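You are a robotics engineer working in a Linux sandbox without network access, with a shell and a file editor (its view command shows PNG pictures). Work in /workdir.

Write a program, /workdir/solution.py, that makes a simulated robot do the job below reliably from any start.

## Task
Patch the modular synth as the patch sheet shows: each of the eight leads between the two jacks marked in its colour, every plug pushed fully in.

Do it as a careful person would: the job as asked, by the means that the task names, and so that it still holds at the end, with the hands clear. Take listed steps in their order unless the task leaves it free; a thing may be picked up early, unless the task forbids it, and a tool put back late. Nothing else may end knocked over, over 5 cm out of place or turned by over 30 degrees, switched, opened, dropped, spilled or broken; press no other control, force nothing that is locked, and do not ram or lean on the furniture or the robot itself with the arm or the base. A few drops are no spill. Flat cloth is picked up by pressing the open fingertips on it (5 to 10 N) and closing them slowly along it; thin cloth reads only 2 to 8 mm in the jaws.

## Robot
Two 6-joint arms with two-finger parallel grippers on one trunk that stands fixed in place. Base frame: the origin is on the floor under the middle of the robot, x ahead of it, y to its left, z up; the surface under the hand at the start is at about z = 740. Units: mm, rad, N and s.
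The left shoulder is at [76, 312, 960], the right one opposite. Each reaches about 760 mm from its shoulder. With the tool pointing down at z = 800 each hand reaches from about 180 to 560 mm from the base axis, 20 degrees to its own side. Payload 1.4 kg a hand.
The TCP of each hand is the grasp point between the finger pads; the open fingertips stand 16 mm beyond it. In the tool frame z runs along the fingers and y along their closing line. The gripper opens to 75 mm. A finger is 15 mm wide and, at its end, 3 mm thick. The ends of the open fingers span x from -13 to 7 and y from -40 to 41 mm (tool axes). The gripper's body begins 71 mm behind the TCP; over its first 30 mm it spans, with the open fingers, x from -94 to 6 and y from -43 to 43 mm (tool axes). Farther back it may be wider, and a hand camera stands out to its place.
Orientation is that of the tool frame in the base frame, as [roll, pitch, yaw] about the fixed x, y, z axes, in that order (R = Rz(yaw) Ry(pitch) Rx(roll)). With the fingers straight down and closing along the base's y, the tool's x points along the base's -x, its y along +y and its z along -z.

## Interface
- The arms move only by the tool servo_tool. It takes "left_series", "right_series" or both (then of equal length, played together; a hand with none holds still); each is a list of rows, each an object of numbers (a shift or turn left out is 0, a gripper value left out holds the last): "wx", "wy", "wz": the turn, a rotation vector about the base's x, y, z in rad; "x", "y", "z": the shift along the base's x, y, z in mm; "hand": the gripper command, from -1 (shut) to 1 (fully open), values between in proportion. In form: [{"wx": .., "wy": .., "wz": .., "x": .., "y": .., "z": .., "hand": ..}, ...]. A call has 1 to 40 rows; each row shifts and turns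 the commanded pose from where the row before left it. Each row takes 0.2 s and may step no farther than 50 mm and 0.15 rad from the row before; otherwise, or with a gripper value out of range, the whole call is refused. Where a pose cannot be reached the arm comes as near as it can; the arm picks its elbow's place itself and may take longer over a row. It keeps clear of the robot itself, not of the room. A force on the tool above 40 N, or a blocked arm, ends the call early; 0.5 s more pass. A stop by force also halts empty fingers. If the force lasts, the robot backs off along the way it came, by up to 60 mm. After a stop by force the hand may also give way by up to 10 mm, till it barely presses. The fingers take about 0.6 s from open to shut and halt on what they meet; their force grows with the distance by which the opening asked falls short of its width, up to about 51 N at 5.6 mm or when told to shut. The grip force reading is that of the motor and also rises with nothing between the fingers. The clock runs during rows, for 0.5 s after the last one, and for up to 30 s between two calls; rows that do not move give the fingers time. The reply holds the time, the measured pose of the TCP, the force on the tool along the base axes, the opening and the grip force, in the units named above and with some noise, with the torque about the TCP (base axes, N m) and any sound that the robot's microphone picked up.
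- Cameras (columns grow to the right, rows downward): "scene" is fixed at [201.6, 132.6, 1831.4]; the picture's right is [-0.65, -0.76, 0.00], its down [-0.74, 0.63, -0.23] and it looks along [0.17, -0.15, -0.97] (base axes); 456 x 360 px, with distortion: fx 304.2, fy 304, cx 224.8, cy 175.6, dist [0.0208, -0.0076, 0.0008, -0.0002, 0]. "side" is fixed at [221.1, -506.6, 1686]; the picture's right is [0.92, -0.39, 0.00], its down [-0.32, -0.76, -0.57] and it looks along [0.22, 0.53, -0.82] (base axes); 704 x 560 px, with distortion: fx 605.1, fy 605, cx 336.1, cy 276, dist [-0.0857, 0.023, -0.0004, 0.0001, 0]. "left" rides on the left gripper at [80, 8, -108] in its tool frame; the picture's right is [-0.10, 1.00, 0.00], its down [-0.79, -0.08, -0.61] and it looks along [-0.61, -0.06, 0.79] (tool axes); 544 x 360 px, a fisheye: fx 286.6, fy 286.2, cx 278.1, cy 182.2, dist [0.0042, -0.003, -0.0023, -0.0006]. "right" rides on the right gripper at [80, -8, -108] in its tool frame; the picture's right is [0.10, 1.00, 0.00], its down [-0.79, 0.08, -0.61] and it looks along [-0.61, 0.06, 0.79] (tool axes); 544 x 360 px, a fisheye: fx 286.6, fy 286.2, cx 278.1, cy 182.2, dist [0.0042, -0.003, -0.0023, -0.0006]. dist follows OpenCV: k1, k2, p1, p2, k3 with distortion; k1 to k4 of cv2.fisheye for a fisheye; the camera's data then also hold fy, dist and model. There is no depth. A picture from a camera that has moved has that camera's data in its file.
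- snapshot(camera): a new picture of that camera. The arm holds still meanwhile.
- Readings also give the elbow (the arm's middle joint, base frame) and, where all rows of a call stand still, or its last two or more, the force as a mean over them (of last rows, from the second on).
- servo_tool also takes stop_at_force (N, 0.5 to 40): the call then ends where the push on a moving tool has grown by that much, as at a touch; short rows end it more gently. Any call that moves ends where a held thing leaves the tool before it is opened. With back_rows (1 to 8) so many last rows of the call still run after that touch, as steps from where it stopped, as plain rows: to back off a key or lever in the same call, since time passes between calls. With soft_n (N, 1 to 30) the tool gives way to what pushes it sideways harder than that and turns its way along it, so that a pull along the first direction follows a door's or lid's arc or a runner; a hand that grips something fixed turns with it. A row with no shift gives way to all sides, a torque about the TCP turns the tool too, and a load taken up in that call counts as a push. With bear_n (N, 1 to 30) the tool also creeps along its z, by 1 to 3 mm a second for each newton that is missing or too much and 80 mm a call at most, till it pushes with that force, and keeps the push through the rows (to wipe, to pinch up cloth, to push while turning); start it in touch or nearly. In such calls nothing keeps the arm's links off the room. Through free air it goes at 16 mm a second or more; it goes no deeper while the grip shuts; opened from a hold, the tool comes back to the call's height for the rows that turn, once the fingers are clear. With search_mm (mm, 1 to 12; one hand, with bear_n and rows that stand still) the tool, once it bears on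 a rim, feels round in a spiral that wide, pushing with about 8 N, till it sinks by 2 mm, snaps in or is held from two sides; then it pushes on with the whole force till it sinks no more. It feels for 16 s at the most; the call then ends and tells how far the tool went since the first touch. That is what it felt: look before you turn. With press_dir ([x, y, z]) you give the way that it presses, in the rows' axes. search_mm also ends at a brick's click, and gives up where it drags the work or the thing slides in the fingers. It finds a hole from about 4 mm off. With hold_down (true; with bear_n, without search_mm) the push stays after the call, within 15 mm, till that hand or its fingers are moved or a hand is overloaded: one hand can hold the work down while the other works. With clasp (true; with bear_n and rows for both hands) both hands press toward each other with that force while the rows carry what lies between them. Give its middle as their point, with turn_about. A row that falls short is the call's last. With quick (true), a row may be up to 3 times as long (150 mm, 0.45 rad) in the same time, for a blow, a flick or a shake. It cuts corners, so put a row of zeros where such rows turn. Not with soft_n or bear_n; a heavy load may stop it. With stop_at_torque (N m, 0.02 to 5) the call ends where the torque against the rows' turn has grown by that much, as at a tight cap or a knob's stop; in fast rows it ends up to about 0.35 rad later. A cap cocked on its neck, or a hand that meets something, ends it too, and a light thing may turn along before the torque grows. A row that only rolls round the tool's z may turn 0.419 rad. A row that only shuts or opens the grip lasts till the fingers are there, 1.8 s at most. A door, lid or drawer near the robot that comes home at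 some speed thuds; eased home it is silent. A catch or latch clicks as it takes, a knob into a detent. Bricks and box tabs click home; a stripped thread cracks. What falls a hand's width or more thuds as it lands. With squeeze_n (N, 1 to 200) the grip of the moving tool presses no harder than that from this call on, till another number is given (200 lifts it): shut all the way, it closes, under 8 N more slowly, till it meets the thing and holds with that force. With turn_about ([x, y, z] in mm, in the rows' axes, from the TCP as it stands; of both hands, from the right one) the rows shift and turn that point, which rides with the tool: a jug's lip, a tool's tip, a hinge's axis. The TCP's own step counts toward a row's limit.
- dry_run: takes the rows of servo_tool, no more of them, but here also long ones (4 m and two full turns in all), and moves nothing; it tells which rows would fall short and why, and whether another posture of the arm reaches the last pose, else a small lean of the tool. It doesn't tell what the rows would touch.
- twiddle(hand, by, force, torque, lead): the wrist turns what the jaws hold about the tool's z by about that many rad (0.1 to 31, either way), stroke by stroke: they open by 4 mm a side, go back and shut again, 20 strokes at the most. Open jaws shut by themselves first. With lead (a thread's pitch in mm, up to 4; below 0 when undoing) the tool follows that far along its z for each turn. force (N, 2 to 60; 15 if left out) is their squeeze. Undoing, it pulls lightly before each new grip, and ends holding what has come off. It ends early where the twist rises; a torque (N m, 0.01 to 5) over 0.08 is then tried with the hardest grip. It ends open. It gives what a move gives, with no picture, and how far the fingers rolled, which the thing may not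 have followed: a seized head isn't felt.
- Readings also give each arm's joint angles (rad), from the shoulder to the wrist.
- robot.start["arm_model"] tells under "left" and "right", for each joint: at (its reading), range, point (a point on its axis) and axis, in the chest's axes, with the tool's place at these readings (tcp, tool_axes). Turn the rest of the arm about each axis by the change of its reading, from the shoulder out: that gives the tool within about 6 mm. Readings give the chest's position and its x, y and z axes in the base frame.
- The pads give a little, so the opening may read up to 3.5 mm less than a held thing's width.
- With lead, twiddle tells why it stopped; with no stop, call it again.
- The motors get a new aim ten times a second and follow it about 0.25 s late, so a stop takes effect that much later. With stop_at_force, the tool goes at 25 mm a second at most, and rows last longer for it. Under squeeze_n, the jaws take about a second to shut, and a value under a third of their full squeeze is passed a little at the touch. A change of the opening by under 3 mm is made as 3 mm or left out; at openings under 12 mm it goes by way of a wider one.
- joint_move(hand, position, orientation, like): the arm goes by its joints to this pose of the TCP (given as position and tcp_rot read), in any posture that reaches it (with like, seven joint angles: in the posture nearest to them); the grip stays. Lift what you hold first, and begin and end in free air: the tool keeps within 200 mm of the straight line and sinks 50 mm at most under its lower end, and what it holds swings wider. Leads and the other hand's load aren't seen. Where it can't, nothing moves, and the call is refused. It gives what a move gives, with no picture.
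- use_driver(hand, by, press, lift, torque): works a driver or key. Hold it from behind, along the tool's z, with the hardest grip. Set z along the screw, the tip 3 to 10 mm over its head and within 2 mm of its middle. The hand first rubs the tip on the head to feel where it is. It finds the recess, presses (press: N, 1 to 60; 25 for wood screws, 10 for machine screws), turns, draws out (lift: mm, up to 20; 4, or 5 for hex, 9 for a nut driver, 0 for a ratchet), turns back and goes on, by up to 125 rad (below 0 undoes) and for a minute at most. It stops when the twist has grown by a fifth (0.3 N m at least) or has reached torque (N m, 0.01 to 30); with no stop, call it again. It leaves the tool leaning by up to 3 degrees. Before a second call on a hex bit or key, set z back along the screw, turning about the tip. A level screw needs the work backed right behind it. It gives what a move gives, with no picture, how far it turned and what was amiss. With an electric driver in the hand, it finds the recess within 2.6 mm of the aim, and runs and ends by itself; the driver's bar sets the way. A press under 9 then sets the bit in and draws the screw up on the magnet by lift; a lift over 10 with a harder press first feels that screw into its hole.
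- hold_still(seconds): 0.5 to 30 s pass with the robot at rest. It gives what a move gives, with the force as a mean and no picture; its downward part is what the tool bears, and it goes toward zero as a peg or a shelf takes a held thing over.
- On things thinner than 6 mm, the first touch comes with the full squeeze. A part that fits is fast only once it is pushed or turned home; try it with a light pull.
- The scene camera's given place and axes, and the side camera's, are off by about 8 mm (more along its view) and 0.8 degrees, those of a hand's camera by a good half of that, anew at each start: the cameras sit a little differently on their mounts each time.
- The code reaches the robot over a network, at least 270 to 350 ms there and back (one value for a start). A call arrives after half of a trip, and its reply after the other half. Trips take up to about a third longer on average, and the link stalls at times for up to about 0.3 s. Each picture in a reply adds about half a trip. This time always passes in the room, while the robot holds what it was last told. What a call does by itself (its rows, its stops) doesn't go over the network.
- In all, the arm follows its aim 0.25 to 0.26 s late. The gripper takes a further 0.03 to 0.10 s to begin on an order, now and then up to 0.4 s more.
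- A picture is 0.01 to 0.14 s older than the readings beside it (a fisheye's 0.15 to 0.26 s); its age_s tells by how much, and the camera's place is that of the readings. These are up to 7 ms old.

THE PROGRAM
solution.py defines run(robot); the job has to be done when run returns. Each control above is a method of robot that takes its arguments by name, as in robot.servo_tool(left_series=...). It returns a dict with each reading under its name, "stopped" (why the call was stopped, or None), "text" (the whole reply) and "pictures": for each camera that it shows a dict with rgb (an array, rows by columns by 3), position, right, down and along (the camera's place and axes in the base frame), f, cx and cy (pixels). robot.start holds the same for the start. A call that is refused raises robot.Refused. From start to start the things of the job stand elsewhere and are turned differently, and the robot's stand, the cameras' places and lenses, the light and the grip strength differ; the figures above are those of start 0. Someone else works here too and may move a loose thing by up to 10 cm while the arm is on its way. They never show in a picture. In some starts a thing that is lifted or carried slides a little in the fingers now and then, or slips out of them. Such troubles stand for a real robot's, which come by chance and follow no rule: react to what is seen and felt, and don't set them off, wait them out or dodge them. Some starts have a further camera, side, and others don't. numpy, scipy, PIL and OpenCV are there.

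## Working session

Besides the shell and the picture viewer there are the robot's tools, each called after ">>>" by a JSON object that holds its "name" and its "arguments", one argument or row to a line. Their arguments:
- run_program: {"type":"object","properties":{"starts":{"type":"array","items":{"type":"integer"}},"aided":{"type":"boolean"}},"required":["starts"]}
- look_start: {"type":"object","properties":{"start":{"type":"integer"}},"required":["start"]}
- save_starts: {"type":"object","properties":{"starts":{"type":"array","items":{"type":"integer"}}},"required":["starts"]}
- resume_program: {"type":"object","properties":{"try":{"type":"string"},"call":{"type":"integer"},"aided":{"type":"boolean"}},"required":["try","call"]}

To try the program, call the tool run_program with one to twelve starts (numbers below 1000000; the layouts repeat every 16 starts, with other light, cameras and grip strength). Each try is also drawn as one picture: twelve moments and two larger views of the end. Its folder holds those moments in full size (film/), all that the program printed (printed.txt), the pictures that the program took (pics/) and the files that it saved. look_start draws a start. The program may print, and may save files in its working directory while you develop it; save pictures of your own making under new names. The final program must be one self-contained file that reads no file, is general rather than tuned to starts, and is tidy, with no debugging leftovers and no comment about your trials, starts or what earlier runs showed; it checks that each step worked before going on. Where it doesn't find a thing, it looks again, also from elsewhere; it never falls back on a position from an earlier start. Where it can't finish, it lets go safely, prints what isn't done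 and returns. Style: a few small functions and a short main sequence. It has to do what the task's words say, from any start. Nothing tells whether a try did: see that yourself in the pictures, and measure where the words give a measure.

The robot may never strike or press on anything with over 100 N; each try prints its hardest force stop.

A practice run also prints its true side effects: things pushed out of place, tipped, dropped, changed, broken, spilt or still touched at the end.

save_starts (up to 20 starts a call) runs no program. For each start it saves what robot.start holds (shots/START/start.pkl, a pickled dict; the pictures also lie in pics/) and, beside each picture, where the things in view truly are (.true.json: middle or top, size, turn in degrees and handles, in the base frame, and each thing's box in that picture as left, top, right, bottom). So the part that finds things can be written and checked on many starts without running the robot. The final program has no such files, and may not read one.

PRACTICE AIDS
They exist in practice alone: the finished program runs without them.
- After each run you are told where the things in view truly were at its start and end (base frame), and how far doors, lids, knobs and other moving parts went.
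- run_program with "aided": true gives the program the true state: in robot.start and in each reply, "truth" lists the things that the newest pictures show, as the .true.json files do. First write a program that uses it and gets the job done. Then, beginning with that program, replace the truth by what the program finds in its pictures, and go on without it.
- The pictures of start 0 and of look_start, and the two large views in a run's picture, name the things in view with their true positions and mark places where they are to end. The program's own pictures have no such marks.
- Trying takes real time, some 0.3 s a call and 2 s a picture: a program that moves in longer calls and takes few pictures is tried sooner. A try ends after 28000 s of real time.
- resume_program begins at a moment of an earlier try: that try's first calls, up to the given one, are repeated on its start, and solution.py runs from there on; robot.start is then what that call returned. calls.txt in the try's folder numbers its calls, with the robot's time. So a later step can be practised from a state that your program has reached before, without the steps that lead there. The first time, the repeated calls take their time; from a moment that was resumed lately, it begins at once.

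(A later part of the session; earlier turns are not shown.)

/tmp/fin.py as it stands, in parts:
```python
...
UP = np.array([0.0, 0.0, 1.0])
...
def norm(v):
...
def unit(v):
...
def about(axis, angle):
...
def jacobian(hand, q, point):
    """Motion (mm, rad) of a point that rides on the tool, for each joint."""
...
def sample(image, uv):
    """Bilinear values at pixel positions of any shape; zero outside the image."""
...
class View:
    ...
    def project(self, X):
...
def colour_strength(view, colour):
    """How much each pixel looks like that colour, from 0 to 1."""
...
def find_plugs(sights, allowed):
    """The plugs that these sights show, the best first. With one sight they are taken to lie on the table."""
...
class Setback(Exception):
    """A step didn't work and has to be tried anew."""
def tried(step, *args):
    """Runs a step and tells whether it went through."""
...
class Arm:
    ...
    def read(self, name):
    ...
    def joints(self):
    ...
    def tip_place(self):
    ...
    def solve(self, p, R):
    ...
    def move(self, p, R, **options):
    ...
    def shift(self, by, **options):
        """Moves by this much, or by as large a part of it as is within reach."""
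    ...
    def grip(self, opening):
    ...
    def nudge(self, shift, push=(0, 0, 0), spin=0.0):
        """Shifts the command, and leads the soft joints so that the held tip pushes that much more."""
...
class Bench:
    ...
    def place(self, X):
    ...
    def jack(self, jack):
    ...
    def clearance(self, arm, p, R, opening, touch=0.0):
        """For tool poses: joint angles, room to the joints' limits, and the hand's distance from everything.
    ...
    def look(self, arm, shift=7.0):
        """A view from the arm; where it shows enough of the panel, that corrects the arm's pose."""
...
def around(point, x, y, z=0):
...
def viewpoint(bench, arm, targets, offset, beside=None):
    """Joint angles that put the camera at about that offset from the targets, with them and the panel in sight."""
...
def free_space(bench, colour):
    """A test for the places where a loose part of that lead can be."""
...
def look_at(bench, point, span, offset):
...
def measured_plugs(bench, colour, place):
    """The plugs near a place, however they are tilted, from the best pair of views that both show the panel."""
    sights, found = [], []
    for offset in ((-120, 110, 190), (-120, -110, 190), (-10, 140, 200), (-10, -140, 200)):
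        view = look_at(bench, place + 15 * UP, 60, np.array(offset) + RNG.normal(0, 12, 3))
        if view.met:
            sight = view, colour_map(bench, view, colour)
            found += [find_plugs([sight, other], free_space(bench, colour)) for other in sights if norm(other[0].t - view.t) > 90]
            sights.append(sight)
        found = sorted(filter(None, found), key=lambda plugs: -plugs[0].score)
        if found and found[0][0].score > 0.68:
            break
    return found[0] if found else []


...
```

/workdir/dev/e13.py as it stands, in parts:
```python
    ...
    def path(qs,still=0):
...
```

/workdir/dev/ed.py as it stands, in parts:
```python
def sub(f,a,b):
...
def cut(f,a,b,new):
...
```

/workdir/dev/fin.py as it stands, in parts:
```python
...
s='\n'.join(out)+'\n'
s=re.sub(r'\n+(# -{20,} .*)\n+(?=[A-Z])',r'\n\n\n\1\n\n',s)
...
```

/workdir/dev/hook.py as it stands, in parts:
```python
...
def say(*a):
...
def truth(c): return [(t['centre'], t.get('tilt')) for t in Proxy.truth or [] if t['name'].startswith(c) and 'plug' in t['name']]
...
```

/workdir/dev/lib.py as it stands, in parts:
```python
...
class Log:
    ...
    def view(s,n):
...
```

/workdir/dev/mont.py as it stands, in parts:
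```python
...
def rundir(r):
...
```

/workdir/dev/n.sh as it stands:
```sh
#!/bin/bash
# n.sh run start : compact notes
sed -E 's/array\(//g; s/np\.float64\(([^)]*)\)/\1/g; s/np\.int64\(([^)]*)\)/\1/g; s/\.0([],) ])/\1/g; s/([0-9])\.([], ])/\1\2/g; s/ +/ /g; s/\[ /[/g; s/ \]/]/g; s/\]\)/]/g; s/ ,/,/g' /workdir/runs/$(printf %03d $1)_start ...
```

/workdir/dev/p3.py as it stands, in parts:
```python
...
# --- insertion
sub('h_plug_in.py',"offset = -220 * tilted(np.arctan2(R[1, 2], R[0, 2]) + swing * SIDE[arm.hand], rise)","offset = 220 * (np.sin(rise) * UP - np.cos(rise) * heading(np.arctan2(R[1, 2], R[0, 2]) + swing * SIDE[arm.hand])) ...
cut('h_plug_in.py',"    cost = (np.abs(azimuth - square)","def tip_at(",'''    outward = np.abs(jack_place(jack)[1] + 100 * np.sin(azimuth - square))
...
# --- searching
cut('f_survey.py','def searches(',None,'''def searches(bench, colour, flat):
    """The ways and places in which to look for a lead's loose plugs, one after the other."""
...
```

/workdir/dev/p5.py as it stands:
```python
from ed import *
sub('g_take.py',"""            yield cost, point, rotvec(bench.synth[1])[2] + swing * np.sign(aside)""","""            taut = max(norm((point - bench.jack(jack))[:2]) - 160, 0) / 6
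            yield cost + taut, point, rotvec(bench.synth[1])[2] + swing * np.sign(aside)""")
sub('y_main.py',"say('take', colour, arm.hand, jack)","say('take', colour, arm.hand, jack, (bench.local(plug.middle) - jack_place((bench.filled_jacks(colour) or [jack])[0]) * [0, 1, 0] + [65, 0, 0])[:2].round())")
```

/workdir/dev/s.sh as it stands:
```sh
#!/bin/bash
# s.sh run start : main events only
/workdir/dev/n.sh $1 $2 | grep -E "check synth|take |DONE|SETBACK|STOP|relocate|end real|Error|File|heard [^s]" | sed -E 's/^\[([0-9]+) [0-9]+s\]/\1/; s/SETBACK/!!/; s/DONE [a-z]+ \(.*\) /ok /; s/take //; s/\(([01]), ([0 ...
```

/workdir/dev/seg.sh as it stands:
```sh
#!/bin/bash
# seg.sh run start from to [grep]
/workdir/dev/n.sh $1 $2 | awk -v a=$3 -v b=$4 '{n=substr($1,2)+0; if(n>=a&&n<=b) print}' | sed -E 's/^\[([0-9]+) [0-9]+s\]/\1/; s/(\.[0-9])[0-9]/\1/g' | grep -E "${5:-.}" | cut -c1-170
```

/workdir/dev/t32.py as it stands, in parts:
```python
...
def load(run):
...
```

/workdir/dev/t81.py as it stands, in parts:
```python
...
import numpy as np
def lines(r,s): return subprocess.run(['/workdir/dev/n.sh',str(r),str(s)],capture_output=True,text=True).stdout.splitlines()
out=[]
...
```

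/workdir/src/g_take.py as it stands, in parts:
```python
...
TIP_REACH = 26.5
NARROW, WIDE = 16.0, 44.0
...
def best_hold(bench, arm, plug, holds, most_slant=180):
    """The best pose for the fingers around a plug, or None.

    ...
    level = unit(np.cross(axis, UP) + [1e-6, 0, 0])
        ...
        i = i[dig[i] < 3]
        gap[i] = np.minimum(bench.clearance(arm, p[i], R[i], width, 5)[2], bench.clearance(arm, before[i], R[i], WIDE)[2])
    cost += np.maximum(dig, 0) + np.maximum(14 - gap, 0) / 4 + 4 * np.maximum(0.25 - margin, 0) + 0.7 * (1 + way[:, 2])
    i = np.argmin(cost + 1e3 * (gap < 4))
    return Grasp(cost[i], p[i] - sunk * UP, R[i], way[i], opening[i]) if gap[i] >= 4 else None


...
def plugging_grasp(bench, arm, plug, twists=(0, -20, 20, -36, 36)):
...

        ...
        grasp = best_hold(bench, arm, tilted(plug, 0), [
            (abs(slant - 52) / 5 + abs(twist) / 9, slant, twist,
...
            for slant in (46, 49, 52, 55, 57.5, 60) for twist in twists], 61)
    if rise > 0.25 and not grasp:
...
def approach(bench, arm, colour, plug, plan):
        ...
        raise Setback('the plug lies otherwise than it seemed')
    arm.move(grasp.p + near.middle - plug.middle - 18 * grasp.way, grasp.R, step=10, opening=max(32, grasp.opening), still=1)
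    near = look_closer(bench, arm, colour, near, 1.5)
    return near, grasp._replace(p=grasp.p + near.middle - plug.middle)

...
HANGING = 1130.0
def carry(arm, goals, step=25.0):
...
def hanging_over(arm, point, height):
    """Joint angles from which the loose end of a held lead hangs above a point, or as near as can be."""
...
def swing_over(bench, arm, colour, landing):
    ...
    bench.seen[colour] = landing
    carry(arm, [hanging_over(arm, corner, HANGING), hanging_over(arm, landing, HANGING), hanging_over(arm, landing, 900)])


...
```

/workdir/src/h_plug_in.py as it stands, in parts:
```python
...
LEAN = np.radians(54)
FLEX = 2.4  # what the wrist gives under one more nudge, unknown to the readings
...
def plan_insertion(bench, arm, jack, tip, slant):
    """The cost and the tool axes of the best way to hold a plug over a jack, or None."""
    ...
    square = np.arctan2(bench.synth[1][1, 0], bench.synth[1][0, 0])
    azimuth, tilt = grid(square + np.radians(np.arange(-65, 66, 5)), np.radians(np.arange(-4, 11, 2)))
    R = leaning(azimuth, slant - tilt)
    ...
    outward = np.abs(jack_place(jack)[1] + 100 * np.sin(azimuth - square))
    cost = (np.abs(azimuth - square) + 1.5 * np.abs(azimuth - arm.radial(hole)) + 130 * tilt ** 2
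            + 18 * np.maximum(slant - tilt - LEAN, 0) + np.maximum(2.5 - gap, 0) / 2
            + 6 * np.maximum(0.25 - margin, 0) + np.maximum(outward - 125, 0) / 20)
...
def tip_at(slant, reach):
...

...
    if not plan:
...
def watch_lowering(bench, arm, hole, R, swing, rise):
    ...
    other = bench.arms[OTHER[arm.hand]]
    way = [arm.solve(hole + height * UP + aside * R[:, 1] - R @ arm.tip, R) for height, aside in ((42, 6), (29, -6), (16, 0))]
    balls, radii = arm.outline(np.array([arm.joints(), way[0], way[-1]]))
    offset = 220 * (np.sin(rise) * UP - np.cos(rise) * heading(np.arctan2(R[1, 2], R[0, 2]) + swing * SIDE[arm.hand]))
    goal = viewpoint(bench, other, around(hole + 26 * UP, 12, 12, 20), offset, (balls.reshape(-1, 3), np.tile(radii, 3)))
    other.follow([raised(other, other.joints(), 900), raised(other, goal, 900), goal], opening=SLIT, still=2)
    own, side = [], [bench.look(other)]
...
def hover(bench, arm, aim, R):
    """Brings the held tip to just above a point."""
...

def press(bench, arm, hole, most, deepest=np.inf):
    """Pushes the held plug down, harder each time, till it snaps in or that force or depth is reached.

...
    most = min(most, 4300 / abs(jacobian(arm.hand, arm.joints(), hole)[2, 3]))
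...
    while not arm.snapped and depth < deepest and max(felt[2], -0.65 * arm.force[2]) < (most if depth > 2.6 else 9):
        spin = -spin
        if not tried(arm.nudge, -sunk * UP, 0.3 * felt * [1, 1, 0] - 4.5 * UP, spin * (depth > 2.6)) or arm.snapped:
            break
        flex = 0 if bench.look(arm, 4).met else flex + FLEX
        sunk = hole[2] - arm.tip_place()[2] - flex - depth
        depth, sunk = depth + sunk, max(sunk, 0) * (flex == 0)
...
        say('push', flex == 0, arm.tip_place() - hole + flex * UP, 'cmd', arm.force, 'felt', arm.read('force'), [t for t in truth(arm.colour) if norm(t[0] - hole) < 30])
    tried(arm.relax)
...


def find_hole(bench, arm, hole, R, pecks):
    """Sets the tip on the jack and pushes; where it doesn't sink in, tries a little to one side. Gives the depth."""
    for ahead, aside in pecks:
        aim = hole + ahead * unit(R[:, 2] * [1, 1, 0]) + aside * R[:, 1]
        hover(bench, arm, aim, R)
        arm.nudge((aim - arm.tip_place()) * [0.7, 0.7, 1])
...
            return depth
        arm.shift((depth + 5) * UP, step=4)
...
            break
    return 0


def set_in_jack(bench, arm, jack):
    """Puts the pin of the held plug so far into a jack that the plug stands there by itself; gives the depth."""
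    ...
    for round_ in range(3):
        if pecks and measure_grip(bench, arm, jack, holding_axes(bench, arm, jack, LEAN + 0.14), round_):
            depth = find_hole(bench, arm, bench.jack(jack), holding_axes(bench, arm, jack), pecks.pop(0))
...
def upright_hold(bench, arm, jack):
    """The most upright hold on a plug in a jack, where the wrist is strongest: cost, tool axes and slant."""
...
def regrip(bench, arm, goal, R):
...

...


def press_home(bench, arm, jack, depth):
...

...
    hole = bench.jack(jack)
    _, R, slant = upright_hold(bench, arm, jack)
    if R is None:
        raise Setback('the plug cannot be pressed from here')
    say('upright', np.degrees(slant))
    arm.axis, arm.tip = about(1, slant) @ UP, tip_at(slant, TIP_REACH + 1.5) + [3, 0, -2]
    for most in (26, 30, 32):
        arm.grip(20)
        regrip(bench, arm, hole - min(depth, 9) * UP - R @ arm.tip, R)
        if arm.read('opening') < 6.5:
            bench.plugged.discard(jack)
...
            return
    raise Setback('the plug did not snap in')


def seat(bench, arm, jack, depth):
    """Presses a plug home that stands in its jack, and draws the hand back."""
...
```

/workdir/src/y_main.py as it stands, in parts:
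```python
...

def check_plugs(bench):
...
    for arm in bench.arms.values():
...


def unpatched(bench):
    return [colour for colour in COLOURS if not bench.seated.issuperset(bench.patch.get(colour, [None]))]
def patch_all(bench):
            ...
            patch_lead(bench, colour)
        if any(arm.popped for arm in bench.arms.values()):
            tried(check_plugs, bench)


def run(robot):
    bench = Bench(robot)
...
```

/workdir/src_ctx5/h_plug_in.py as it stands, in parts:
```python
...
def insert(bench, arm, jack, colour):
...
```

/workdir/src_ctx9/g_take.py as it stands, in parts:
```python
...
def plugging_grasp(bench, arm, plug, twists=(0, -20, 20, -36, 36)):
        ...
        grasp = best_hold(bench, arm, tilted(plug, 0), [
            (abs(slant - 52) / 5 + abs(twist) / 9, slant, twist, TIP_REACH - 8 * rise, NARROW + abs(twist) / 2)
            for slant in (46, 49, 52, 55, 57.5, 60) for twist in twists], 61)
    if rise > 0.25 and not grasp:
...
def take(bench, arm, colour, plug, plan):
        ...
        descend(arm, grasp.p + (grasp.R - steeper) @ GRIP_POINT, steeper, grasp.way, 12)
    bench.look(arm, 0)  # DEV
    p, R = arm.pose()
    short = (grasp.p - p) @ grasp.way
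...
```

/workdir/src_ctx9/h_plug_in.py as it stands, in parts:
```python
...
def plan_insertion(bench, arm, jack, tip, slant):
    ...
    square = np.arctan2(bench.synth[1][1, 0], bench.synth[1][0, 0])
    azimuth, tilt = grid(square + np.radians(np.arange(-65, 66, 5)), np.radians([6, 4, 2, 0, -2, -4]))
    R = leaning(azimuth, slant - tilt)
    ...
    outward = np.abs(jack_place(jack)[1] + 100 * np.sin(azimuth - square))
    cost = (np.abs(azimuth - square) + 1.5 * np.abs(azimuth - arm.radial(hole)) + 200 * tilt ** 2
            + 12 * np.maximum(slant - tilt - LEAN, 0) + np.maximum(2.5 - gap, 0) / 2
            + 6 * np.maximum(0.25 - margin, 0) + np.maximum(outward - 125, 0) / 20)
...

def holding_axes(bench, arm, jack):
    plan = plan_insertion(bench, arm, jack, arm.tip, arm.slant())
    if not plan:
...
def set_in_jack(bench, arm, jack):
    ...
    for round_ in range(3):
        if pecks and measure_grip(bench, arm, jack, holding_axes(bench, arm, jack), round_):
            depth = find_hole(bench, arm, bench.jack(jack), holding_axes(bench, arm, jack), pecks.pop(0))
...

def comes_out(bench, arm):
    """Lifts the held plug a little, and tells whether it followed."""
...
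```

```bash
cd /workdir/dev; cat ed.py; cat > /tmp/e1.py <<'E'
import sys; sys.path.insert(0,'/workdir/dev')
from ed import *
sub('g_take.py',"""            (abs(slant - 52) / 5 + abs(twist) / 9, slant, twist, TIP_REACH - 8 * rise, NARROW + abs(twist) / 2)
""","""            (abs(slant - 52) / 5 + abs(twist) / 9, slant, twist,
             TIP_REACH - np.clip(30 * rise + abs(twist) / 12, 0, 3.5), NARROW + abs(twist) / 2)
""")
sub('h_plug_in.py',"np.radians([6, 4, 2, 0, -2, -4])","np.radians(np.arange(-4, 11, 2))")
sub('h_plug_in.py',"""+ 200 * tilt ** 2
            + 12 * np""","""+ 130 * tilt ** 2
            + 18 * np""")
sub('h_plug_in.py',"""def holding_axes(bench, arm, jack):
    plan = plan_insertion(bench, arm, jack, arm.tip, arm.slant())""","""def holding_axes(bench, arm, jack, most_slant=np.pi):
    plan = plan_insertion(bench, arm, jack, arm.tip, min(arm.slant(), most_slant))""")
sub('h_plug_in.py',"holding_axes(bench, arm, jack), round_)","holding_axes(bench, arm, jack, LEAN + 0.14), round_)")
cut('h_plug_in.py','def press(','def set_in_jack(','''def press(bench, arm, hole, most, deepest=np.inf):
    """Pushes the held plug down, harder each time, till it snaps in or that force or depth is reached.

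    Gives the tip's depth, and how far it has sunk since the first push."""
    most = min(most, 4300 / abs(jacobian(arm.hand, arm.joints(), hole)[2, 3]))
    depth, first, sunk, flex, felt, spin = hole[2] - arm.tip_place()[2], None, 0, 0, np.zeros(3), 0.08
    while not arm.snapped and depth < deepest and max(felt[2], -0.65 * arm.force[2]) < (most if depth > 2.6 else 9):
        spin = -spin
        if not tried(arm.nudge, -sunk * UP, 0.3 * felt * [1, 1, 0] - 4.5 * UP, spin * (depth > 2.6)) or arm.snapped:
            break
        flex = 0 if bench.look(arm, 4).met else flex + FLEX
        sunk = hole[2] - arm.tip_place()[2] - flex - depth
        depth, sunk = depth + sunk, max(sunk, 0) * (flex == 0)
        first, felt = first or depth, arm.read('force') * (1 if depth > 2.6 else UP)
        say('push', flex == 0, arm.tip_place() - hole + flex * UP, 'cmd', arm.force, 'felt', arm.read('force'), [t for t in truth(arm.colour) if norm(t[0] - hole) < 30])
    tried(arm.relax)
    return depth, depth - (first or depth)


def find_hole(bench, arm, hole, R, pecks):
    """Sets the tip on the jack and pushes; where it doesn't sink in, tries a little to one side. Gives the depth."""
    for ahead, aside in pecks:
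        aim = hole + ahead * unit(R[:, 2] * [1, 1, 0]) + aside * R[:, 1]
        hover(bench, arm, aim, R)
        arm.nudge((aim - arm.tip_place()) * [0.7, 0.7, 1])
        depth, sunk = press(bench, arm, hole, 14, 6.5)
        if (depth > 3.1 and sunk > 1) or arm.snapped:
            return depth
        arm.shift((depth + 5) * UP, step=4)
        if depth > 3.1:
            break
    return 0


''')
cut('h_plug_in.py','def comes_out(','def seat(','''def on_nut(bench, view, jack):
    """Tells whether a view shows the body of a jack's plug right down at the nut."""
    colour = next(colour for colour, pair in bench.patch.items() if jack in pair)
    foot = bench.jack(jack) + UP + 4.5 * unit((view.t - bench.jack(jack)) * [1, 1, 0])
    say('foot', jack, view.met, sample(colour_strength(view, colour), view.project(foot)))
    return view.met > 0 and sample(colour_strength(view, colour), view.project(foot)) > 0.7


def press_home(bench, arm, jack, depth):
    """With the open fingers beside a plug that is partly in: takes it anew and presses till it is home.

    That is when it snaps or, as a snap may go unheard, when it sits on the nut and sinks no more."""
    hole = bench.jack(jack)
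    _, R, slant = upright_hold(bench, arm, jack)
    if R is None:
        raise Setback('the plug cannot be pressed from here')
    say('upright', np.degrees(slant))
    arm.axis, arm.tip = about(1, slant) @ UP, tip_at(slant, TIP_REACH + 1.5) + [3, 0, -2]
    for most in (26, 30, 32):
        arm.grip(20)
        regrip(bench, arm, hole - min(depth, 9) * UP - R @ arm.tip, R)
        if arm.read('opening') < 6.5:
            bench.plugged.discard(jack)
            raise Setback('the plug does not stand in its jack')
        depth, sunk = press(bench, arm, hole, most)
        if arm.snapped or (most > 26 and sunk < 0.7 and on_nut(bench, bench.look(arm), jack)):
            return
    raise Setback('the plug did not snap in')


''')
cut('y_main.py','def check_plugs(','def unpatched(','''def check_plugs(bench):
    """Looks at the panel from four places, and notes the plugs that no longer sit on their nuts."""
    views = [look_at(bench, bench.place([-25, y, 0]), 50, np.array([-120, aside, 125]))
             for y, aside in ((90, 70), (70, -50), (-70, 50), (-90, -70))]
    bench.seated = {jack for jack in bench.seated if any(on_nut(bench, view, jack) for view in views)}
    for arm in bench.arms.values():
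        arm.popped = False


''')
sub('y_main.py',"""        tried(check_plugs, bench)
        if not unpatched(bench):
            return
""","""        if any(arm.popped for arm in bench.arms.values()):
            tried(check_plugs, bench)
""")
sub('g_take.py',"    bench.look(arm, 0)  # DEV\n","")
E
python /tmp/e1.py; cd /workdir; python dev/fin.py /tmp/fin.py
```

```text
def sub(f,a,b):
    f='/workdir/src/'+f; s=open(f).read(); assert s.count(a)==1,(f,a,s.count(a)); open(f,'w').write(s.replace(a,b))
def cut(f,a,b,new):
    f='/workdir/src/'+f; s=open(f).read(); i=s.index(a); j=s.index(b,i) if b else len(s); open(f,'w').write(s[:i]+new+s[j:])
long 1026 130 found += [find_plugs([sight, other], free_space(bench, colou
long 1101 122 gap[i] = np.minimum(bench.clearance(arm, p[i], R[i], width, 
long 1167 125 arm.move(grasp.p + near.middle - plug.middle - 18 * grasp.wa
long 1227 122 carry(arm, [hanging_over(arm, corner, HANGING), hanging_over
long 1386 126 way = [arm.solve(hole + height * UP + aside * R[:, 1] - R @ 
long 1389 121 goal = viewpoint(bench, other, around(hole + 26 * UP, 12, 12
1653 lines
```

```bash
cd /workdir/dev; cat > /tmp/e2.py <<'E'
import sys; sys.path.insert(0,'/workdir/dev')
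from ed import *
cut('h_plug_in.py','def on_nut(','def press_home(','''def foot_shown(bench, view, jack, height):
    """How plainly a view shows the body of a jack's plug at that height over the nut, from 0 to 1."""
    colour = next(colour for colour, pair in bench.patch.items() if jack in pair)
    foot = bench.jack(jack) + height * UP + 4.5 * unit((view.t - bench.jack(jack)) * [1, 1, 0])
    say('foot', jack, view.met, sample(colour_strength(view, colour), view.project(foot)))
    return sample(colour_strength(view, colour), view.project(foot)) if view.met else 0


''')
sub('h_plug_in.py',"on_nut(bench, bench.look(arm), jack))","foot_shown(bench, bench.look(arm), jack, 1) > 0.7)")
sub('y_main.py',"if any(on_nut(bench, view, jack) for view in views)}","if any(foot_shown(bench, view, jack, 2) > 0.3 for view in views)}")
sub('f_survey.py',"""            found += [find_plugs([sight, other], free_space(bench, colour)) for other in sights if norm(other[0].t - view.t) > 90]
""","""            found += [find_plugs([sight, other], free_space(bench, colour))
                      for other in sights if norm(other[0].t - view.t) > 90]
""")
sub('g_take.py',"""        gap[i] = np.minimum(bench.clearance(arm, p[i], R[i], width, 5)[2], bench.clearance(arm, before[i], R[i], WIDE)[2])
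""","""        gap[i] = np.minimum(bench.clearance(arm, p[i], R[i], width, 5)[2],
                            bench.clearance(arm, before[i], R[i], WIDE)[2])
""")
sub('g_take.py',"""    arm.move(grasp.p + near.middle - plug.middle - 18 * grasp.way, grasp.R, step=10, opening=max(32, grasp.opening), still=1)
""","""    arm.move(grasp.p + near.middle - plug.middle - 18 * grasp.way, grasp.R,
             step=10, opening=max(32, grasp.opening), still=1)
""")
sub('g_take.py',"""    carry(arm, [hanging_over(arm, corner, HANGING), hanging_over(arm, landing, HANGING), hanging_over(arm, landing, 900)])
""","""    carry(arm, [hanging_over(arm, *stop) for stop in ((corner, HANGING), (landing, HANGING), (landing, 900))])
""")
sub('h_plug_in.py',"""    way = [arm.solve(hole + height * UP + aside * R[:, 1] - R @ arm.tip, R) for height, aside in ((42, 6), (29, -6), (16, 0))]
""","""    way = [arm.solve(hole + height * UP + aside * R[:, 1] - R @ arm.tip, R)
           for height, aside in ((42, 6), (29, -6), (16, 0))]
""")
sub('h_plug_in.py',"""    goal = viewpoint(bench, other, around(hole + 26 * UP, 12, 12, 20), offset, (balls.reshape(-1, 3), np.tile(radii, 3)))
""","""    beside = balls.reshape(-1, 3), np.tile(radii, 3)
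    goal = viewpoint(bench, other, around(hole + 26 * UP, 12, 12, 20), offset, beside)
""")
E
python /tmp/e2.py; cd /workdir; python dev/fin.py /tmp/fin.py
cat > dev/replay.py <<'E'
# open-loop smoke test of a built solution on a logged try
import sys,pickle,cv2,numpy as np,os,time
from mont import rundir
src=open(sys.argv[1]).read(); run=sys.argv[2]; N=int(sys.argv[3])
calls=[]
with open(rundir(run)+'/log.pk','rb') as f:
    while len(calls)<N:
        try: k,n,kw=pickle.load(f)
        except Exception: break
        if k=='start': start=kw['r']
        elif k=='call': calls.append(kw)
def un(r):
    r=dict(r)
    if 'pictures' in r: r['pictures']={c:dict(p,rgb=cv2.imdecode(p['rgb'],1)) for c,p in r['pictures'].items()}
    return r
class Done(BaseException): pass
class R:
    Refused=KeyError; i=0; last=start
    def __init__(s): s.start=un(start)
    def servo_tool(s,**kw):
        if s.i>=len(calls): raise Done
        c=calls[s.i]
        if c['name']=='servo_tool' and set(c['kw'])==set(kw): s.i+=1; s.last=c['r']
        return un(dict(s.last))
    def snapshot(s,camera):
        while s.i<len(calls) and not(calls[s.i]['name']=='snapshot' and calls[s.i]['kw']['camera']==camera): s.i+=1
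        if s.i>=len(calls): raise Done
        s.i+=1; return un(calls[s.i-1]['r'])
os.makedirs('/tmp/rp',exist_ok=True); os.chdir('/tmp/rp'); g={}; exec(compile(src,'solution.py','exec'),g); t=time.time()
try: g['run'](R())
except Done: print('replayed',len(calls),time.time()-t)
E
cp solution.py /tmp/sol026.py; dev/mk.sh dev/x0.py; cd dev; python replay.py /workdir/solution.py 26:16 200; cut -c1-150 /tmp/rp/notes.txt | grep -vE "down|closer" | head -70
```

```text
1658 lines
replayed 200 26.55327534675598
[12 23s] calibrate [4.19 7.17 0.  ] 0.49 [ 0.3 -0.5  0.3 -0.3  1.7 -0.   0.8 -0.8  0.4 -1.8  0.3  0. ] [2, 2]
[15 34s] sheet 156 True
[17 37s] sheet 159 True
[34 76s] survey {'red': ([517.0, 233.0], 0.93), 'green': ([398.0, 160.0], 0.55), 'blue': ([606.0, 289.0], 0.81), 'pink': ([375.0, 260.0], 1.03), 'purp
[34 76s] calibrate [1.9  0.03 0.  ] 0.0 [ 0.2 -0.  -0.6  0.2  1.8 -0.   0.6 -0.3 -0.6 -1.4  0.2 -0.1] [6, 6]
[37 84s] found red [(array([498., 232., 744.]), -90, 0, 0.94), (array([538., 233., 744.]), -90, 0, 0.94)] [([497.0, 227.0, 745.0], 90), ([537.0, 226.0
[37 84s] take red left (1, 2) [-16. 127.]
[49 102s] opening 16.0 tip [16.87  0.   29.09] slant 54.22 cost 0.9 way [ 0. -0. -1.] short 2.49 16.0 twist 0.33
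[49 102s] SETBACK next_step ['red'] the plug was missed
[52 102s] calibrate [ 0.03 -0.05  0.  ] -0.0 [ 0.2 -0.1 -0.6  0.2  1.8  0.   0.6 -0.3 -0.6 -1.4  0.2 -0.1] [7, 6]
[54 102s] met 0 []
[56 103s] met 0 []
[58 103s] met 0 []
[60 103s] met 0 []
[60 103s] found red [] [([550.0, 91.0, 832.0], 1), ([459.0, 117.0, 762.0], 46)]
[62 103s] found red [(array([523., 202., 744.]), 110, 0, 0.64)] [([550.0, 93.0, 821.0], 0), ([459.0, 116.0, 762.0], 46)]
[62 103s] relocate red left
[66 146s] SETBACK next_step ['red'] the plug is no longer there
[71 150s] check synth 211 [ 3.5  -1.34 -0.1 ]
[71 150s] calibrate [-0.01  0.18  0.  ] -0.01 [ 0.2 -0.2 -0.4  0.1  1.9 -0.   0.6 -0.3 -0.6 -1.4  0.2 -0.1] [8, 6]
[73 152s] found red [(array([684., -47., 744.]), 145, 0, 0.54)] [([550.0, 93.0, 813.0], 0), ([459.0, 116.0, 762.0], 46)]
[75 154s] met 201 []
[77 157s] met 0 []
[79 167s] met 209 [0.74]
[79 167s] found red [(array([555.,  98., 812.]), 146, 43, 0.74)] [([550.0, 93.0, 810.0], 0), ([458.0, 115.0, 762.0], 46)]
[79 167s] take red right (1, 2) [55. -0.]
[85 203s] SETBACK next_step ['red'] the plug is no longer there
[88 234s] calibrate [ 0.18 -0.2   0.  ] -0.04 [ 0.2 -0.1 -0.5  0.1  1.9 -0.1  0.6 -0.3 -0.6 -1.4  0.2 -0. ] [9, 6]
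[90 234s] met 222 []
[93 234s] met 166 [0.9]
[93 234s] found red [(array([554.,  98., 804.]), -161, 89, 0.9)] [([550.0, 93.0, 803.0], 0), ([521.0, 130.0, 860.0], 1)]
[93 234s] take red left (1, 2) [54.  0.]
[105 251s] opening 8.4 tip [ 3.7   0.   55.05] slant 58.91 cost 0.69 way [ 0.99  0.14 -0.01] short 18.6 28.0 twist 0.36
[106 251s] SETBACK next_step ['red'] the grip is too shallow
[107 251s] lay [430.   182.33 744.5 ] 72.36 0.0 3.9
[123 251s] check synth 208 [ 4.56 -1.86  1.22]
[123 251s] calibrate [0.3  1.04 0.  ] 0.07 [ 0.1 -0.3 -0.2 -0.   1.9 -0.1  0.7 -0.1 -0.7 -1.4  0.3 -0.1] [10, 7]
[125 253s] found red [] [([550.0, 93.0, 803.0], 0), ([521.0, 125.0, 818.0], 2)]
[127 255s] met 207 []
[129 259s] met 208 []
[131 261s] met 203 []
[133 264s] met 0 []
[133 264s] found red [] [([550.0, 93.0, 803.0], 0), ([521.0, 124.0, 810.0], 3)]
[152 335s] survey {'blue': ([609.0, 291.0], 0.99), 'yellow': ([368.0, -207.0], 0.8), 'green': ([300.0, -14.0], 0.08), 'purple': ([353.0, -108.0], 0.96
[153 337s] end real 26.55
```

```bash
cd /workdir/dev; python - <<'E'
s=open('replay.py').read()
s=s.replace("        elif k=='call': calls.append(kw)\n","        elif k=='call': calls.append(kw)\n        elif k=='look' and kw['caller']=='take': calls.pop()\n")
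open('replay.py','w').write(s)
E
python replay.py /workdir/solution.py 26:16 280; cut -c1-130 /tmp/rp/notes.txt | grep -vE "down|closer|push|calib|regrip|hover" | tail -n +4 | head -50
```

```text
replayed 280 30.455241918563843
[37 84s] found red [(array([498., 232., 744.]), -90, 0, 0.94), (array([538., 233., 744.]), -90, 0, 0.94)] [([497.0, 227.0, 745.0],
[37 84s] take red left (1, 2) [-16. 127.]
[49 103s] opening 8.4 tip [16.87  0.   29.09] slant 54.22 cost 0.9 way [ 0. -0. -1.] short 2.49 16.0 twist 0.33
[53 116s] plan (1, 2) left az -21.8 lean 54.22 cost 0.34
[66 140s] held [np.int64(202), np.int64(218), np.int64(218)] [np.int64(168), np.int64(161), np.int64(167), np.int64(165)] 239.22
[66 140s] side -0.55 0.7 1 0.24 0.0 0.73 [([550.0, 91.0, 832.0], 1), ([459.0, 117.0, 762.0], 46)]
[66 140s] plan (1, 2) left az -21.8 lean 54.22 cost 0.34
[83 161s] upright 20.0
[96 177s] heard snap
[101 184s] DONE red (1, 2) True
[103 188s] met 164 []
[105 192s] met 0 []
[107 210s] met 0 []
[110 213s] met 0 []
[110 213s] found red [] [([550.0, 93.0, 803.0], 0), ([476.0, 139.0, 870.0], 1)]
[112 234s] met 222 []
[115 234s] met 166 []
[118 237s] met 225 []
[121 237s] met 166 []
[121 237s] found red [] [([550.0, 93.0, 803.0], 0), ([521.0, 119.0, 846.0], 1)]
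[124 240s] met 219 []
[127 240s] met 204 []
[130 251s] met 210 []
[133 253s] met 208 []
[133 253s] found red [] [([550.0, 93.0, 803.0], 0), ([521.0, 125.0, 818.0], 2)]
[135 255s] met 206 []
[138 259s] met 0 []
[140 259s] met 0 []
[143 367s] met 103 [0.56]
[143 367s] found red [(array([523., 130., 807.]), 87, 88, 0.56)] [([550.0, 93.0, 803.0], 0), ([520.0, 125.0, 804.0], 1)]
[146 367s] met 156 []
[149 370s] met 129 [0.91]
[149 370s] found red [(array([524., 131., 806.]), -171, 88, 0.91)] [([550.0, 93.0, 803.0], 0), ([520.0, 125.0, 804.0], 1)]
[149 370s] take red left (0, 1) [20. 28.]
[156 378s] SETBACK next_step ['red'] the plug is no longer there
[159 389s] met 136 []
[162 392s] met 136 []
[165 394s] met 136 []
[168 402s] met 140 [0.87, 0.87, 0.87]
[168 402s] found red [(array([524., 131., 806.]), 165, 89, 0.87)] [([550.0, 93.0, 803.0], 0), ([520.0, 125.0, 804.0], 0)]
[168 402s] take red left (0, 1) [21. 28.]
[173 463s] end real 30.46
```

>>> {"name": "run_program", "arguments": {
  "starts": [24,25,27,29],
  "aided": false
}}

```text
start 24: the program ran to its end; ended at 2569 s after 1551 calls; force stops 1, the hardest at 59 N; side effects: none; picture: runs/027_start24/film.png
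truly, at the start (base frame, mm): red synth lead middle [593.0, 281.0, 743.0]; red patch plug middle [551.0, 188.0, 745.0], turned -13.0 degrees; red patch plug middle [588.0, 179.0, 745.0], turned -13.0 degrees; orange synth lead middle [692.0, -367.0, 742.0]; orange patch plug middle [636.0, -282.0, 745.0], turned -149.0 degrees; orange patch plug middle [673.0, -267.0, 745.0], turned -113.0 degrees; yellow synth lead middle [354.0, -263.0, 742.0]; yellow patch plug middle [381.0, -164.0, 745.0], turned -28.0 degrees; yellow patch plug middle [417.0, -183.0, 745.0], turned -27.0 degrees; green synth lead middle [393.0, 219.0, 743.0]; green patch plug middle [368.0, 121.0, 745.0], turned -11.0 degrees; green patch plug middle [408.0, 120.0, 745.0], turned -175.0 degrees; blue synth lead middle [622.0, 305.0, 743.0]; blue patch plug middle [654.0, 207.0, 745.0], turned -77.0 degrees; blue patch plug middle [672.0, 220.0, 745.0], turned 19.0 degrees; purple synth lead middle [516.0, -386.0, 742.0]
truly, at the end (base frame, mm): red synth lead middle [558.0, 26.0, 831.0]; red patch plug middle [550.0, 51.0, 803.0], turned 130.0 degrees; red patch plug middle [521.0, 84.0, 803.0], turned -54.0 degrees; orange synth lead middle [569.0, 44.0, 864.0]; orange patch plug middle [526.0, 111.0, 803.0], turned -50.0 degrees; orange patch plug middle [536.0, -31.0, 803.0], turned -8.0 degrees; yellow synth lead middle [529.0, 9.0, 818.0]; yellow patch plug middle [541.0, -3.0, 803.0], turned 35.0 degrees; yellow patch plug middle [516.0, 57.0, 803.0], turned 143.0 degrees; green synth lead middle [577.0, -12.0, 855.0]; green patch plug middle [512.0, 29.0, 803.0], turned -138.0 degrees; green patch plug middle [531.0, -58.0, 803.0], turned 143.0 degrees; blue synth lead middle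 [526.0, -33.0, 828.0]; blue patch plug middle [522.0, -112.0, 803.0], turned 135.0 degrees; blue patch plug middle [502.0, -25.0, 803.0], turned -7.0 degrees; purple synth lead middle [529.0, -124.0, 821.0]
All leads are patched.

start 25: the program ran to its end; ended at 1976 s after 1226 calls; force stops 0; side effects: none; picture: runs/027_start25/film.png
truly, at the start (base frame, mm): red synth lead middle [516.0, 362.0, 742.0]; red patch plug middle [511.0, 260.0, 745.0], turned -165.0 degrees; red patch plug middle [551.0, 266.0, 745.0], turned -1.0 degrees; orange synth lead middle [622.0, -337.0, 742.0]; orange patch plug middle [613.0, -235.0, 745.0], turned 178.0 degrees; orange patch plug middle [652.0, -239.0, 745.0], turned -180.0 degrees; yellow synth lead middle [400.0, -232.0, 742.0]; yellow patch plug middle [374.0, -133.0, 745.0], turned -166.0 degrees; yellow patch plug middle [414.0, -131.0, 745.0], turned -151.0 degrees; green synth lead middle [425.0, 263.0, 742.0]; green patch plug middle [393.0, 164.0, 745.0], turned 0.0 degrees; green patch plug middle [433.0, 164.0, 745.0], turned -170.0 degrees; blue synth lead middle [623.0, 334.0, 742.0]; blue patch plug middle [626.0, 231.0, 745.0], turned 0.0 degrees; blue patch plug middle [665.0, 240.0, 745.0], turned -7.0 degrees; purple synth lead middle [397.0, -299.0, 743.0]
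truly, at the end (base frame, mm): red synth lead middle [549.0, 74.0, 825.0]; red patch plug middle [536.0, 96.0, 803.0], turned 139.0 degrees; red patch plug middle [504.0, 126.0, 803.0], turned -37.0 degrees; orange synth lead middle [528.0, 89.0, 842.0]; orange patch plug middle [506.0, 153.0, 803.0], turned 146.0 degrees; orange patch plug middle [531.0, 14.0, 803.0], turned 39.0 degrees; yellow synth lead middle [543.0, 54.0, 829.0]; yellow patch plug middle [533.0, 41.0, 805.0], turned 37.0 degrees; yellow patch plug middle [503.0, 98.0, 803.0], turned 176.0 degrees; green synth lead middle [527.0, 11.0, 829.0]; green patch plug middle [530.0, -14.0, 803.0], turned 136.0 degrees; green patch plug middle [501.0, 71.0, 803.0], turned -48.0 degrees; blue synth lead middle [529.0, -17.0, 828.0]; blue patch plug middle [527.0, -68.0, 803.0], turned 135.0 degrees; blue patch plug middle [498.0, 16.0, 803.0], turned -7.0 degrees; purple synth lead middle [526.0, -36.0, 828.0]
All leads are patched.

start 27: the program ran to its end; ended at 2201 s after 1325 calls; force stops 0; side effects: none; picture: runs/027_start27/film.png
truly, at the start (base frame, mm): red synth lead middle [521.0, 349.0, 742.0]; red patch plug middle [527.0, 253.0, 745.0], turned -157.0 degrees; red patch plug middle [556.0, 250.0, 745.0], turned 13.0 degrees; orange synth lead middle [613.0, -375.0, 742.0]; orange patch plug middle [616.0, -273.0, 745.0], turned 176.0 degrees; orange patch plug middle [655.0, -282.0, 745.0], turned -148.0 degrees; yellow synth lead middle [417.0, -256.0, 742.0]; yellow patch plug middle [365.0, -167.0, 745.0], turned -155.0 degrees; yellow patch plug middle [403.0, -154.0, 745.0], turned -134.0 degrees; green synth lead middle [450.0, 348.0, 742.0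]; green patch plug middle [432.0, 244.0, 745.0], turned 179.0 degrees; green patch plug middle [469.0, 252.0, 745.0], turned 177.0 degrees; blue synth lead middle [665.0, 360.0, 742.0]; blue patch plug middle [647.0, 259.0, 745.0], turned -11.0 degrees; blue patch plug middle [687.0, 260.0, 745.0], turned -18.0 degrees; purple synth lead middle [455.0, -350.0, 744.0]
truly, at the end (base frame, mm): red synth lead middle [560.0, 111.0, 833.0]; red patch plug middle [532.0, 106.0, 803.0], turned 146.0 degrees; red patch plug middle [501.0, 136.0, 803.0], turned -32.0 degrees; orange synth lead middle [566.0, 91.0, 856.0]; orange patch plug middle [525.0, 23.0, 803.0], turned 25.0 degrees; orange patch plug middle [504.0, 163.0, 803.0], turned 64.0 degrees; yellow synth lead middle [531.0, 71.0, 830.0]; yellow patch plug middle [499.0, 109.0, 803.0], turned -1.0 degrees; yellow patch plug middle [527.0, 51.0, 803.0], turned 42.0 degrees; green synth lead middle [555.0, 41.0, 841.0]; green patch plug middle [522.0, -4.0, 803.0], turned 149.0 degrees; green patch plug middle [496.0, 81.0, 803.0], turned -56.0 degrees; blue synth lead middle [505.0, 10.0, 820.0]; blue patch plug middle [517.0, -59.0, 803.0], turned -142.0 degrees; blue patch plug middle [491.0, 27.0, 803.0], turned 28.0 degrees; purple synth lead middle [524.0, -84.0, 822.0]
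All leads are patched.

start 29: the program ran to its end; ended at 1776 s after 1155 calls; force stops 0; side effects: none; picture: runs/027_start29/film.png
truly, at the start (base frame, mm): red synth lead middle [553.0, 449.0, 742.0]; red patch plug middle [513.0, 355.0, 745.0], turned 175.0 degrees; red patch plug middle [553.0, 347.0, 745.0], turned -20.0 degrees; orange synth lead middle [617.0, -237.0, 742.0]; orange patch plug middle [580.0, -141.0, 745.0], turned -161.0 degrees; orange patch plug middle [619.0, -135.0, 745.0], turned -126.0 degrees; yellow synth lead middle [422.0, -154.0, 742.0]; yellow patch plug middle [370.0, -65.0, 745.0], turned -156.0 degrees; yellow patch plug middle [409.0, -52.0, 745.0], turned -138.0 degrees; green synth lead middle [372.0, 331.0, 742.0]; green patch plug middle [338.0, 232.0, 745.0], turned -11.0 degrees; green patch plug middle [378.0, 232.0, 745.0], turned -13.0 degrees; blue synth lead middle [660.0, 465.0, 742.0]; blue patch plug middle [620.0, 371.0, 745.0], turned -24.0 degrees; blue patch plug middle [659.0, 362.0, 745.0], turned -31.0 degrees; purple synth lead middle [456.0, -266.0, 743.0]
truly, at the end (base frame, mm): red synth lead middle [591.0, 240.0, 818.0]; red patch plug middle [522.0, 232.0, 803.0], turned -175.0 degrees; red patch plug middle [554.0, 202.0, 803.0], turned 161.0 degrees; orange synth lead middle [545.0, 161.0, 825.0]; orange patch plug middle [548.0, 119.0, 803.0], turned 27.0 degrees; orange patch plug middle [524.0, 259.0, 803.0], turned 148.0 degrees; yellow synth lead middle [585.0, 188.0, 826.0]; yellow patch plug middle [520.0, 204.0, 803.0], turned 31.0 degrees; yellow patch plug middle [550.0, 147.0, 803.0], turned 48.0 degrees; green synth lead middle [559.0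, 121.0, 830.0]; green patch plug middle [518.0, 177.0, 803.0], turned 74.0 degrees; green patch plug middle [546.0, 92.0, 803.0], turned 154.0 degrees; blue synth lead middle [560.0, 61.0, 832.0]; blue patch plug middle [542.0, 37.0, 803.0], turned 153.0 degrees; blue patch plug middle [514.0, 122.0, 803.0], turned -20.0 degrees; purple synth lead middle [572.0, 16.0, 830.0]
All leads are patched.
```

```bash
cd /workdir; for s in 24 25 27 29; do echo == $s; dev/s.sh 27 $s; dev/n.sh 27 $s | grep -E "foot"; done
```

```text
== 24
37 red left 1.2 [41 140];104 ok;109 red left 0.1 [-60 -60];213 ok;216 yellow right 1.4 [-77 -181];274 ok;280 yellow left 0.2 [-33 92];341 ok;344 relocate orange right;370 orange left 1.5 [-148 313];428 ok;433 orange left 0.0 [-34 -2];505 ok;507 green left 1.6 [-90 165];570 ok;575 green right 0.3 [-26 -9];640 ok;643 blue left 1.8 [121 284];723 ok;728 !! next_step ['blue'] no plug can be reached;732 !! next_step ['blue'] no plug can be reached;734 check synth 213 [-0.14 -1.63 1.44];738 !! next_step ['blue'] no plug can be reached;742 !! next_step ['blue'] no plug can be reached;744 check synth 213 [-0.34 -1.24 0.43];748 !! next_step ['blue'] no plug can be reached;755 !! next_step ['blue'] no plug can be reached;757 check synth 208 [-0.51 -1.58 0.93];761 !! next_step ['blue'] no plug can be reached;765 !! next_step ['blue'] no plug can be reached;767 check synth 210 [-0.69 -0.92 0.48];769 purple right 1.9 [44 -153];831 ok;835 purple right 0.7 [-51 82];931 ok;933 black right 0.8 [118 -169];996 ok;1020 relocate black right;1044 black left 1.10 [-70 -85];1105 ok;1107 pink left 0.6 [-98 245];1168 ok;1173 pink right 1.11 [-53 -82];1318 !! next_step ['pink'] the plug did not snap in;1319 !! lay_down ['pink'] there is no place to lay the plug;1334 !! next_step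 ['pink'] the plug does not stand in its jack;1339 check synth 204 [2.34 0.67 1.8];1343 relocate pink right;1370 pink right 1.11 [-72 -132];1437 ok;1441 relocate blue right;1446 STOP stopped in row 3 (right hand): the force on the tool passed its limit at 59 N (the readings are from;1446 !! next_step ['blue'] a move was stopped;1453 relocate blue right;1479 blue right 0.5 [-45 -87];1550 ok;1551 end real 5346.8;
== 25
37 red left 1.2 [19 165];101 ok;106 red left 0.1 [-53 -54];168 ok;171 yellow right 1.4 [-92 -185];232 ok;238 yellow left 0.2 [-65 90];250 !! next_step ['yellow'] the plug was missed;257 yellow left 0.2 [-60 94];268 !! next_step ['yellow'] the plug was missed;273 check synth 225 [0.57 -3.65 2.79];277 yellow left 0.2 [-60 91];366 ok;369 orange right 1.5 [191 -248];435 ok;441 orange left 0.0 [-39 -54];507 ok;509 green left 1.6 [-95 170];574 ok;579 green left 0.3 [-52 -79];643 ok;645 blue left 1.8 [136 308];713 ok;718 blue left 0.5 [-46 -38];803 ok;806 purple right 1.9 [-109 -87];871 ok;877 purple right 0.7 [-50 9];935 ok;937 black right 0.8 [45 -228];998 ok;1010 black right 1.10 [-27 3];1068 ok;1071 pink left 1.11 [-107 368];1142 ok;1147 pink right 0.6 [-49 -17];1225 ok;1226 end real 4014.37;
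== 27
36 red left 1.2 [35 149];96 ok;101 red left 0.1 [-53 -49];161 ok;164 yellow right 1.4 [-50 -218];179 heard thud;233 ok;242 yellow right 0.2 [-12 24];254 !! next_step ['yellow'] the plug was missed;266 relocate yellow left;270 !! next_step ['yellow'] the plug lies otherwise than it seemed;275 check synth 224 [-0.42 -0.31 0.52];283 yellow right 0.2 [-11 26];295 !! next_step ['yellow'] the plug was missed;307 relocate yellow left;333 yellow right 0.2 [-83 119];420 ok;422 orange right 1.5 [175 -289];485 ok;491 orange left 0.0 [-29 -29];572 ok;574 green left 1.6 [-59 241];639 ok;644 green left 0.3 [-37 -52];700 ok;702 relocate blue left;729 blue left 1.8 [-67 224];816 ok;824 relocate blue right;850 blue right 0.5 [-69 -97];914 ok;916 purple right 1.9 [-58 -153];961 ok;967 purple left 0.7 [-50 101];1035 ok;1038 black right 0.8 [93 -161];1102 ok;1114 black right 1.10 [-47 -13];1172 ok;1175 pink left 1.11 [-132 365];1237 ok;1242 pink right 0.6 [-34 -83];1324 ok;1325 end real 4204.05;
== 29
37 red left 1.2 [42 147];104 ok;108 red left 0.1 [-50 4];173 ok;176 yellow right 1.4 [-71 -211];235 ok;244 yellow left 0.2 [-22 5];302 ok;305 orange right 1.5 [106 -260];378 ok;383 orange left 0.0 [-64 84];454 ok;456 green left 1.6 [-122 129];517 ok;522 green left 0.3 [-43 34];584 ok;586 blue left 1.8 [110 342];645 ok;650 blue left 0.5 [-64 -90];710 ok;713 purple right 1.9 [-106 -91];776 ok;782 purple left 0.7 [-48 8];845 ok;848 black right 0.8 [68 -178];912 ok;924 black right 1.10 [-40 -18];987 ok;990 pink left 1.11 [-124 265];1084 ok;1089 pink right 0.6 [-37 -42];1154 ok;1155 end real 3669.66;
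```

```bash
cd /workdir; dev/seg.sh 27 25 171 240; echo; cat runs/027_start25/printed.txt | tail -5; ls runs/027_start25 runs/027_start25/film
```

```text
171 found yellow [([373, -125, 744], 96, 0, 0.7), ([413, -121, 744], 95, 0, 0.7)] []
171 take yellow right (1, 4) [-92 -185]
175 closer [-1.8 2.2 -0.0] 1.6 0.9
177 closer [-0.4 0.3 -0.0] 0.8 0.9
179 down 6.5 1.1 [-0.9 -0.3 2.4] -0.0
180 down 4.2 0.5 [-2.7 -1.7 6.4] -0.3
181 down 3.8 0.1 [-0.4 -3.7 12.3] -0.5
182 opening 8.6 tip [16.9 0 29.1] slant 54.2 cost 1.0 way [0 0 -1] short 3.8 16 twist -0.9
186 plan (1, 4) right az 37.8 lean 54.2 cost 0.8
199 held [108, 131, 128] [158, 157, 156, 157] 240.7
199 side -1.0 0.4 1 0.4 0 0.6 []
199 plan (1, 4) right az 37.8 lean 54.2 cost 0.8
201 hover [-0.0 0.3 5.3]
203 hover [0.2 0.5 2.0]
206 push True [0.2 -0.2 -3.4] cmd [0 0 -4.5] felt [2.2 2.1 4] []
208 push True [0.1 -0.2 -6.6] cmd [0.6 0.6 -9] felt [3.7 2.4 4.5] []
212 upright 26.0
215 regrip [0.2 -4.1 0.1]
217 regrip [0.0 1.0 0.0]
220 push True [0.3 0.1 -6.6] cmd [0 0 -4.5] felt [-1.9 -1.2 3.6] []
222 push True [0.2 0.2 -7.6] cmd [-0.5 -0.3 -9] felt [4.2 2.7 9.7] []
224 push True [0.3 0.2 -9.7] cmd [0.6 0.4 -13.5] felt [-2 -1.3 12.7] []
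226 push True [0.3 0.2 -10.4] cmd [0.0 0.0 -18] felt [-0.8 -0.3 20.4] []
227 heard snap
232 DONE yellow (1, 4) True
232 calibrate [0.3 0.4 0] 0.0 [-2.2 -0.7 0.9 2.7 -0.6 0.7 0.9 0 -0.6 0.5 -1.6 0.3] [14, 13]
235 met 170 []
238 met 136 [0.7]
238 found yellow [([411, 149, 755], 147, 26, 0.7)] []
238 take yellow left (0, 2) [-65 90]

All leads are patched.
runs/027_start25:
calls.txt
film
film.png
log.pk
notes.txt
pics
printed.txt
solution.py

runs/027_start25/film:
00_0s.png
01_56s.png
02_118s.png
03_192s.png
04_308s.png
05_474s.png
06_659s.png
07_862s.png
08_1066s.png
09_1316s.png
10_1619s.png
11_1976s.png
```

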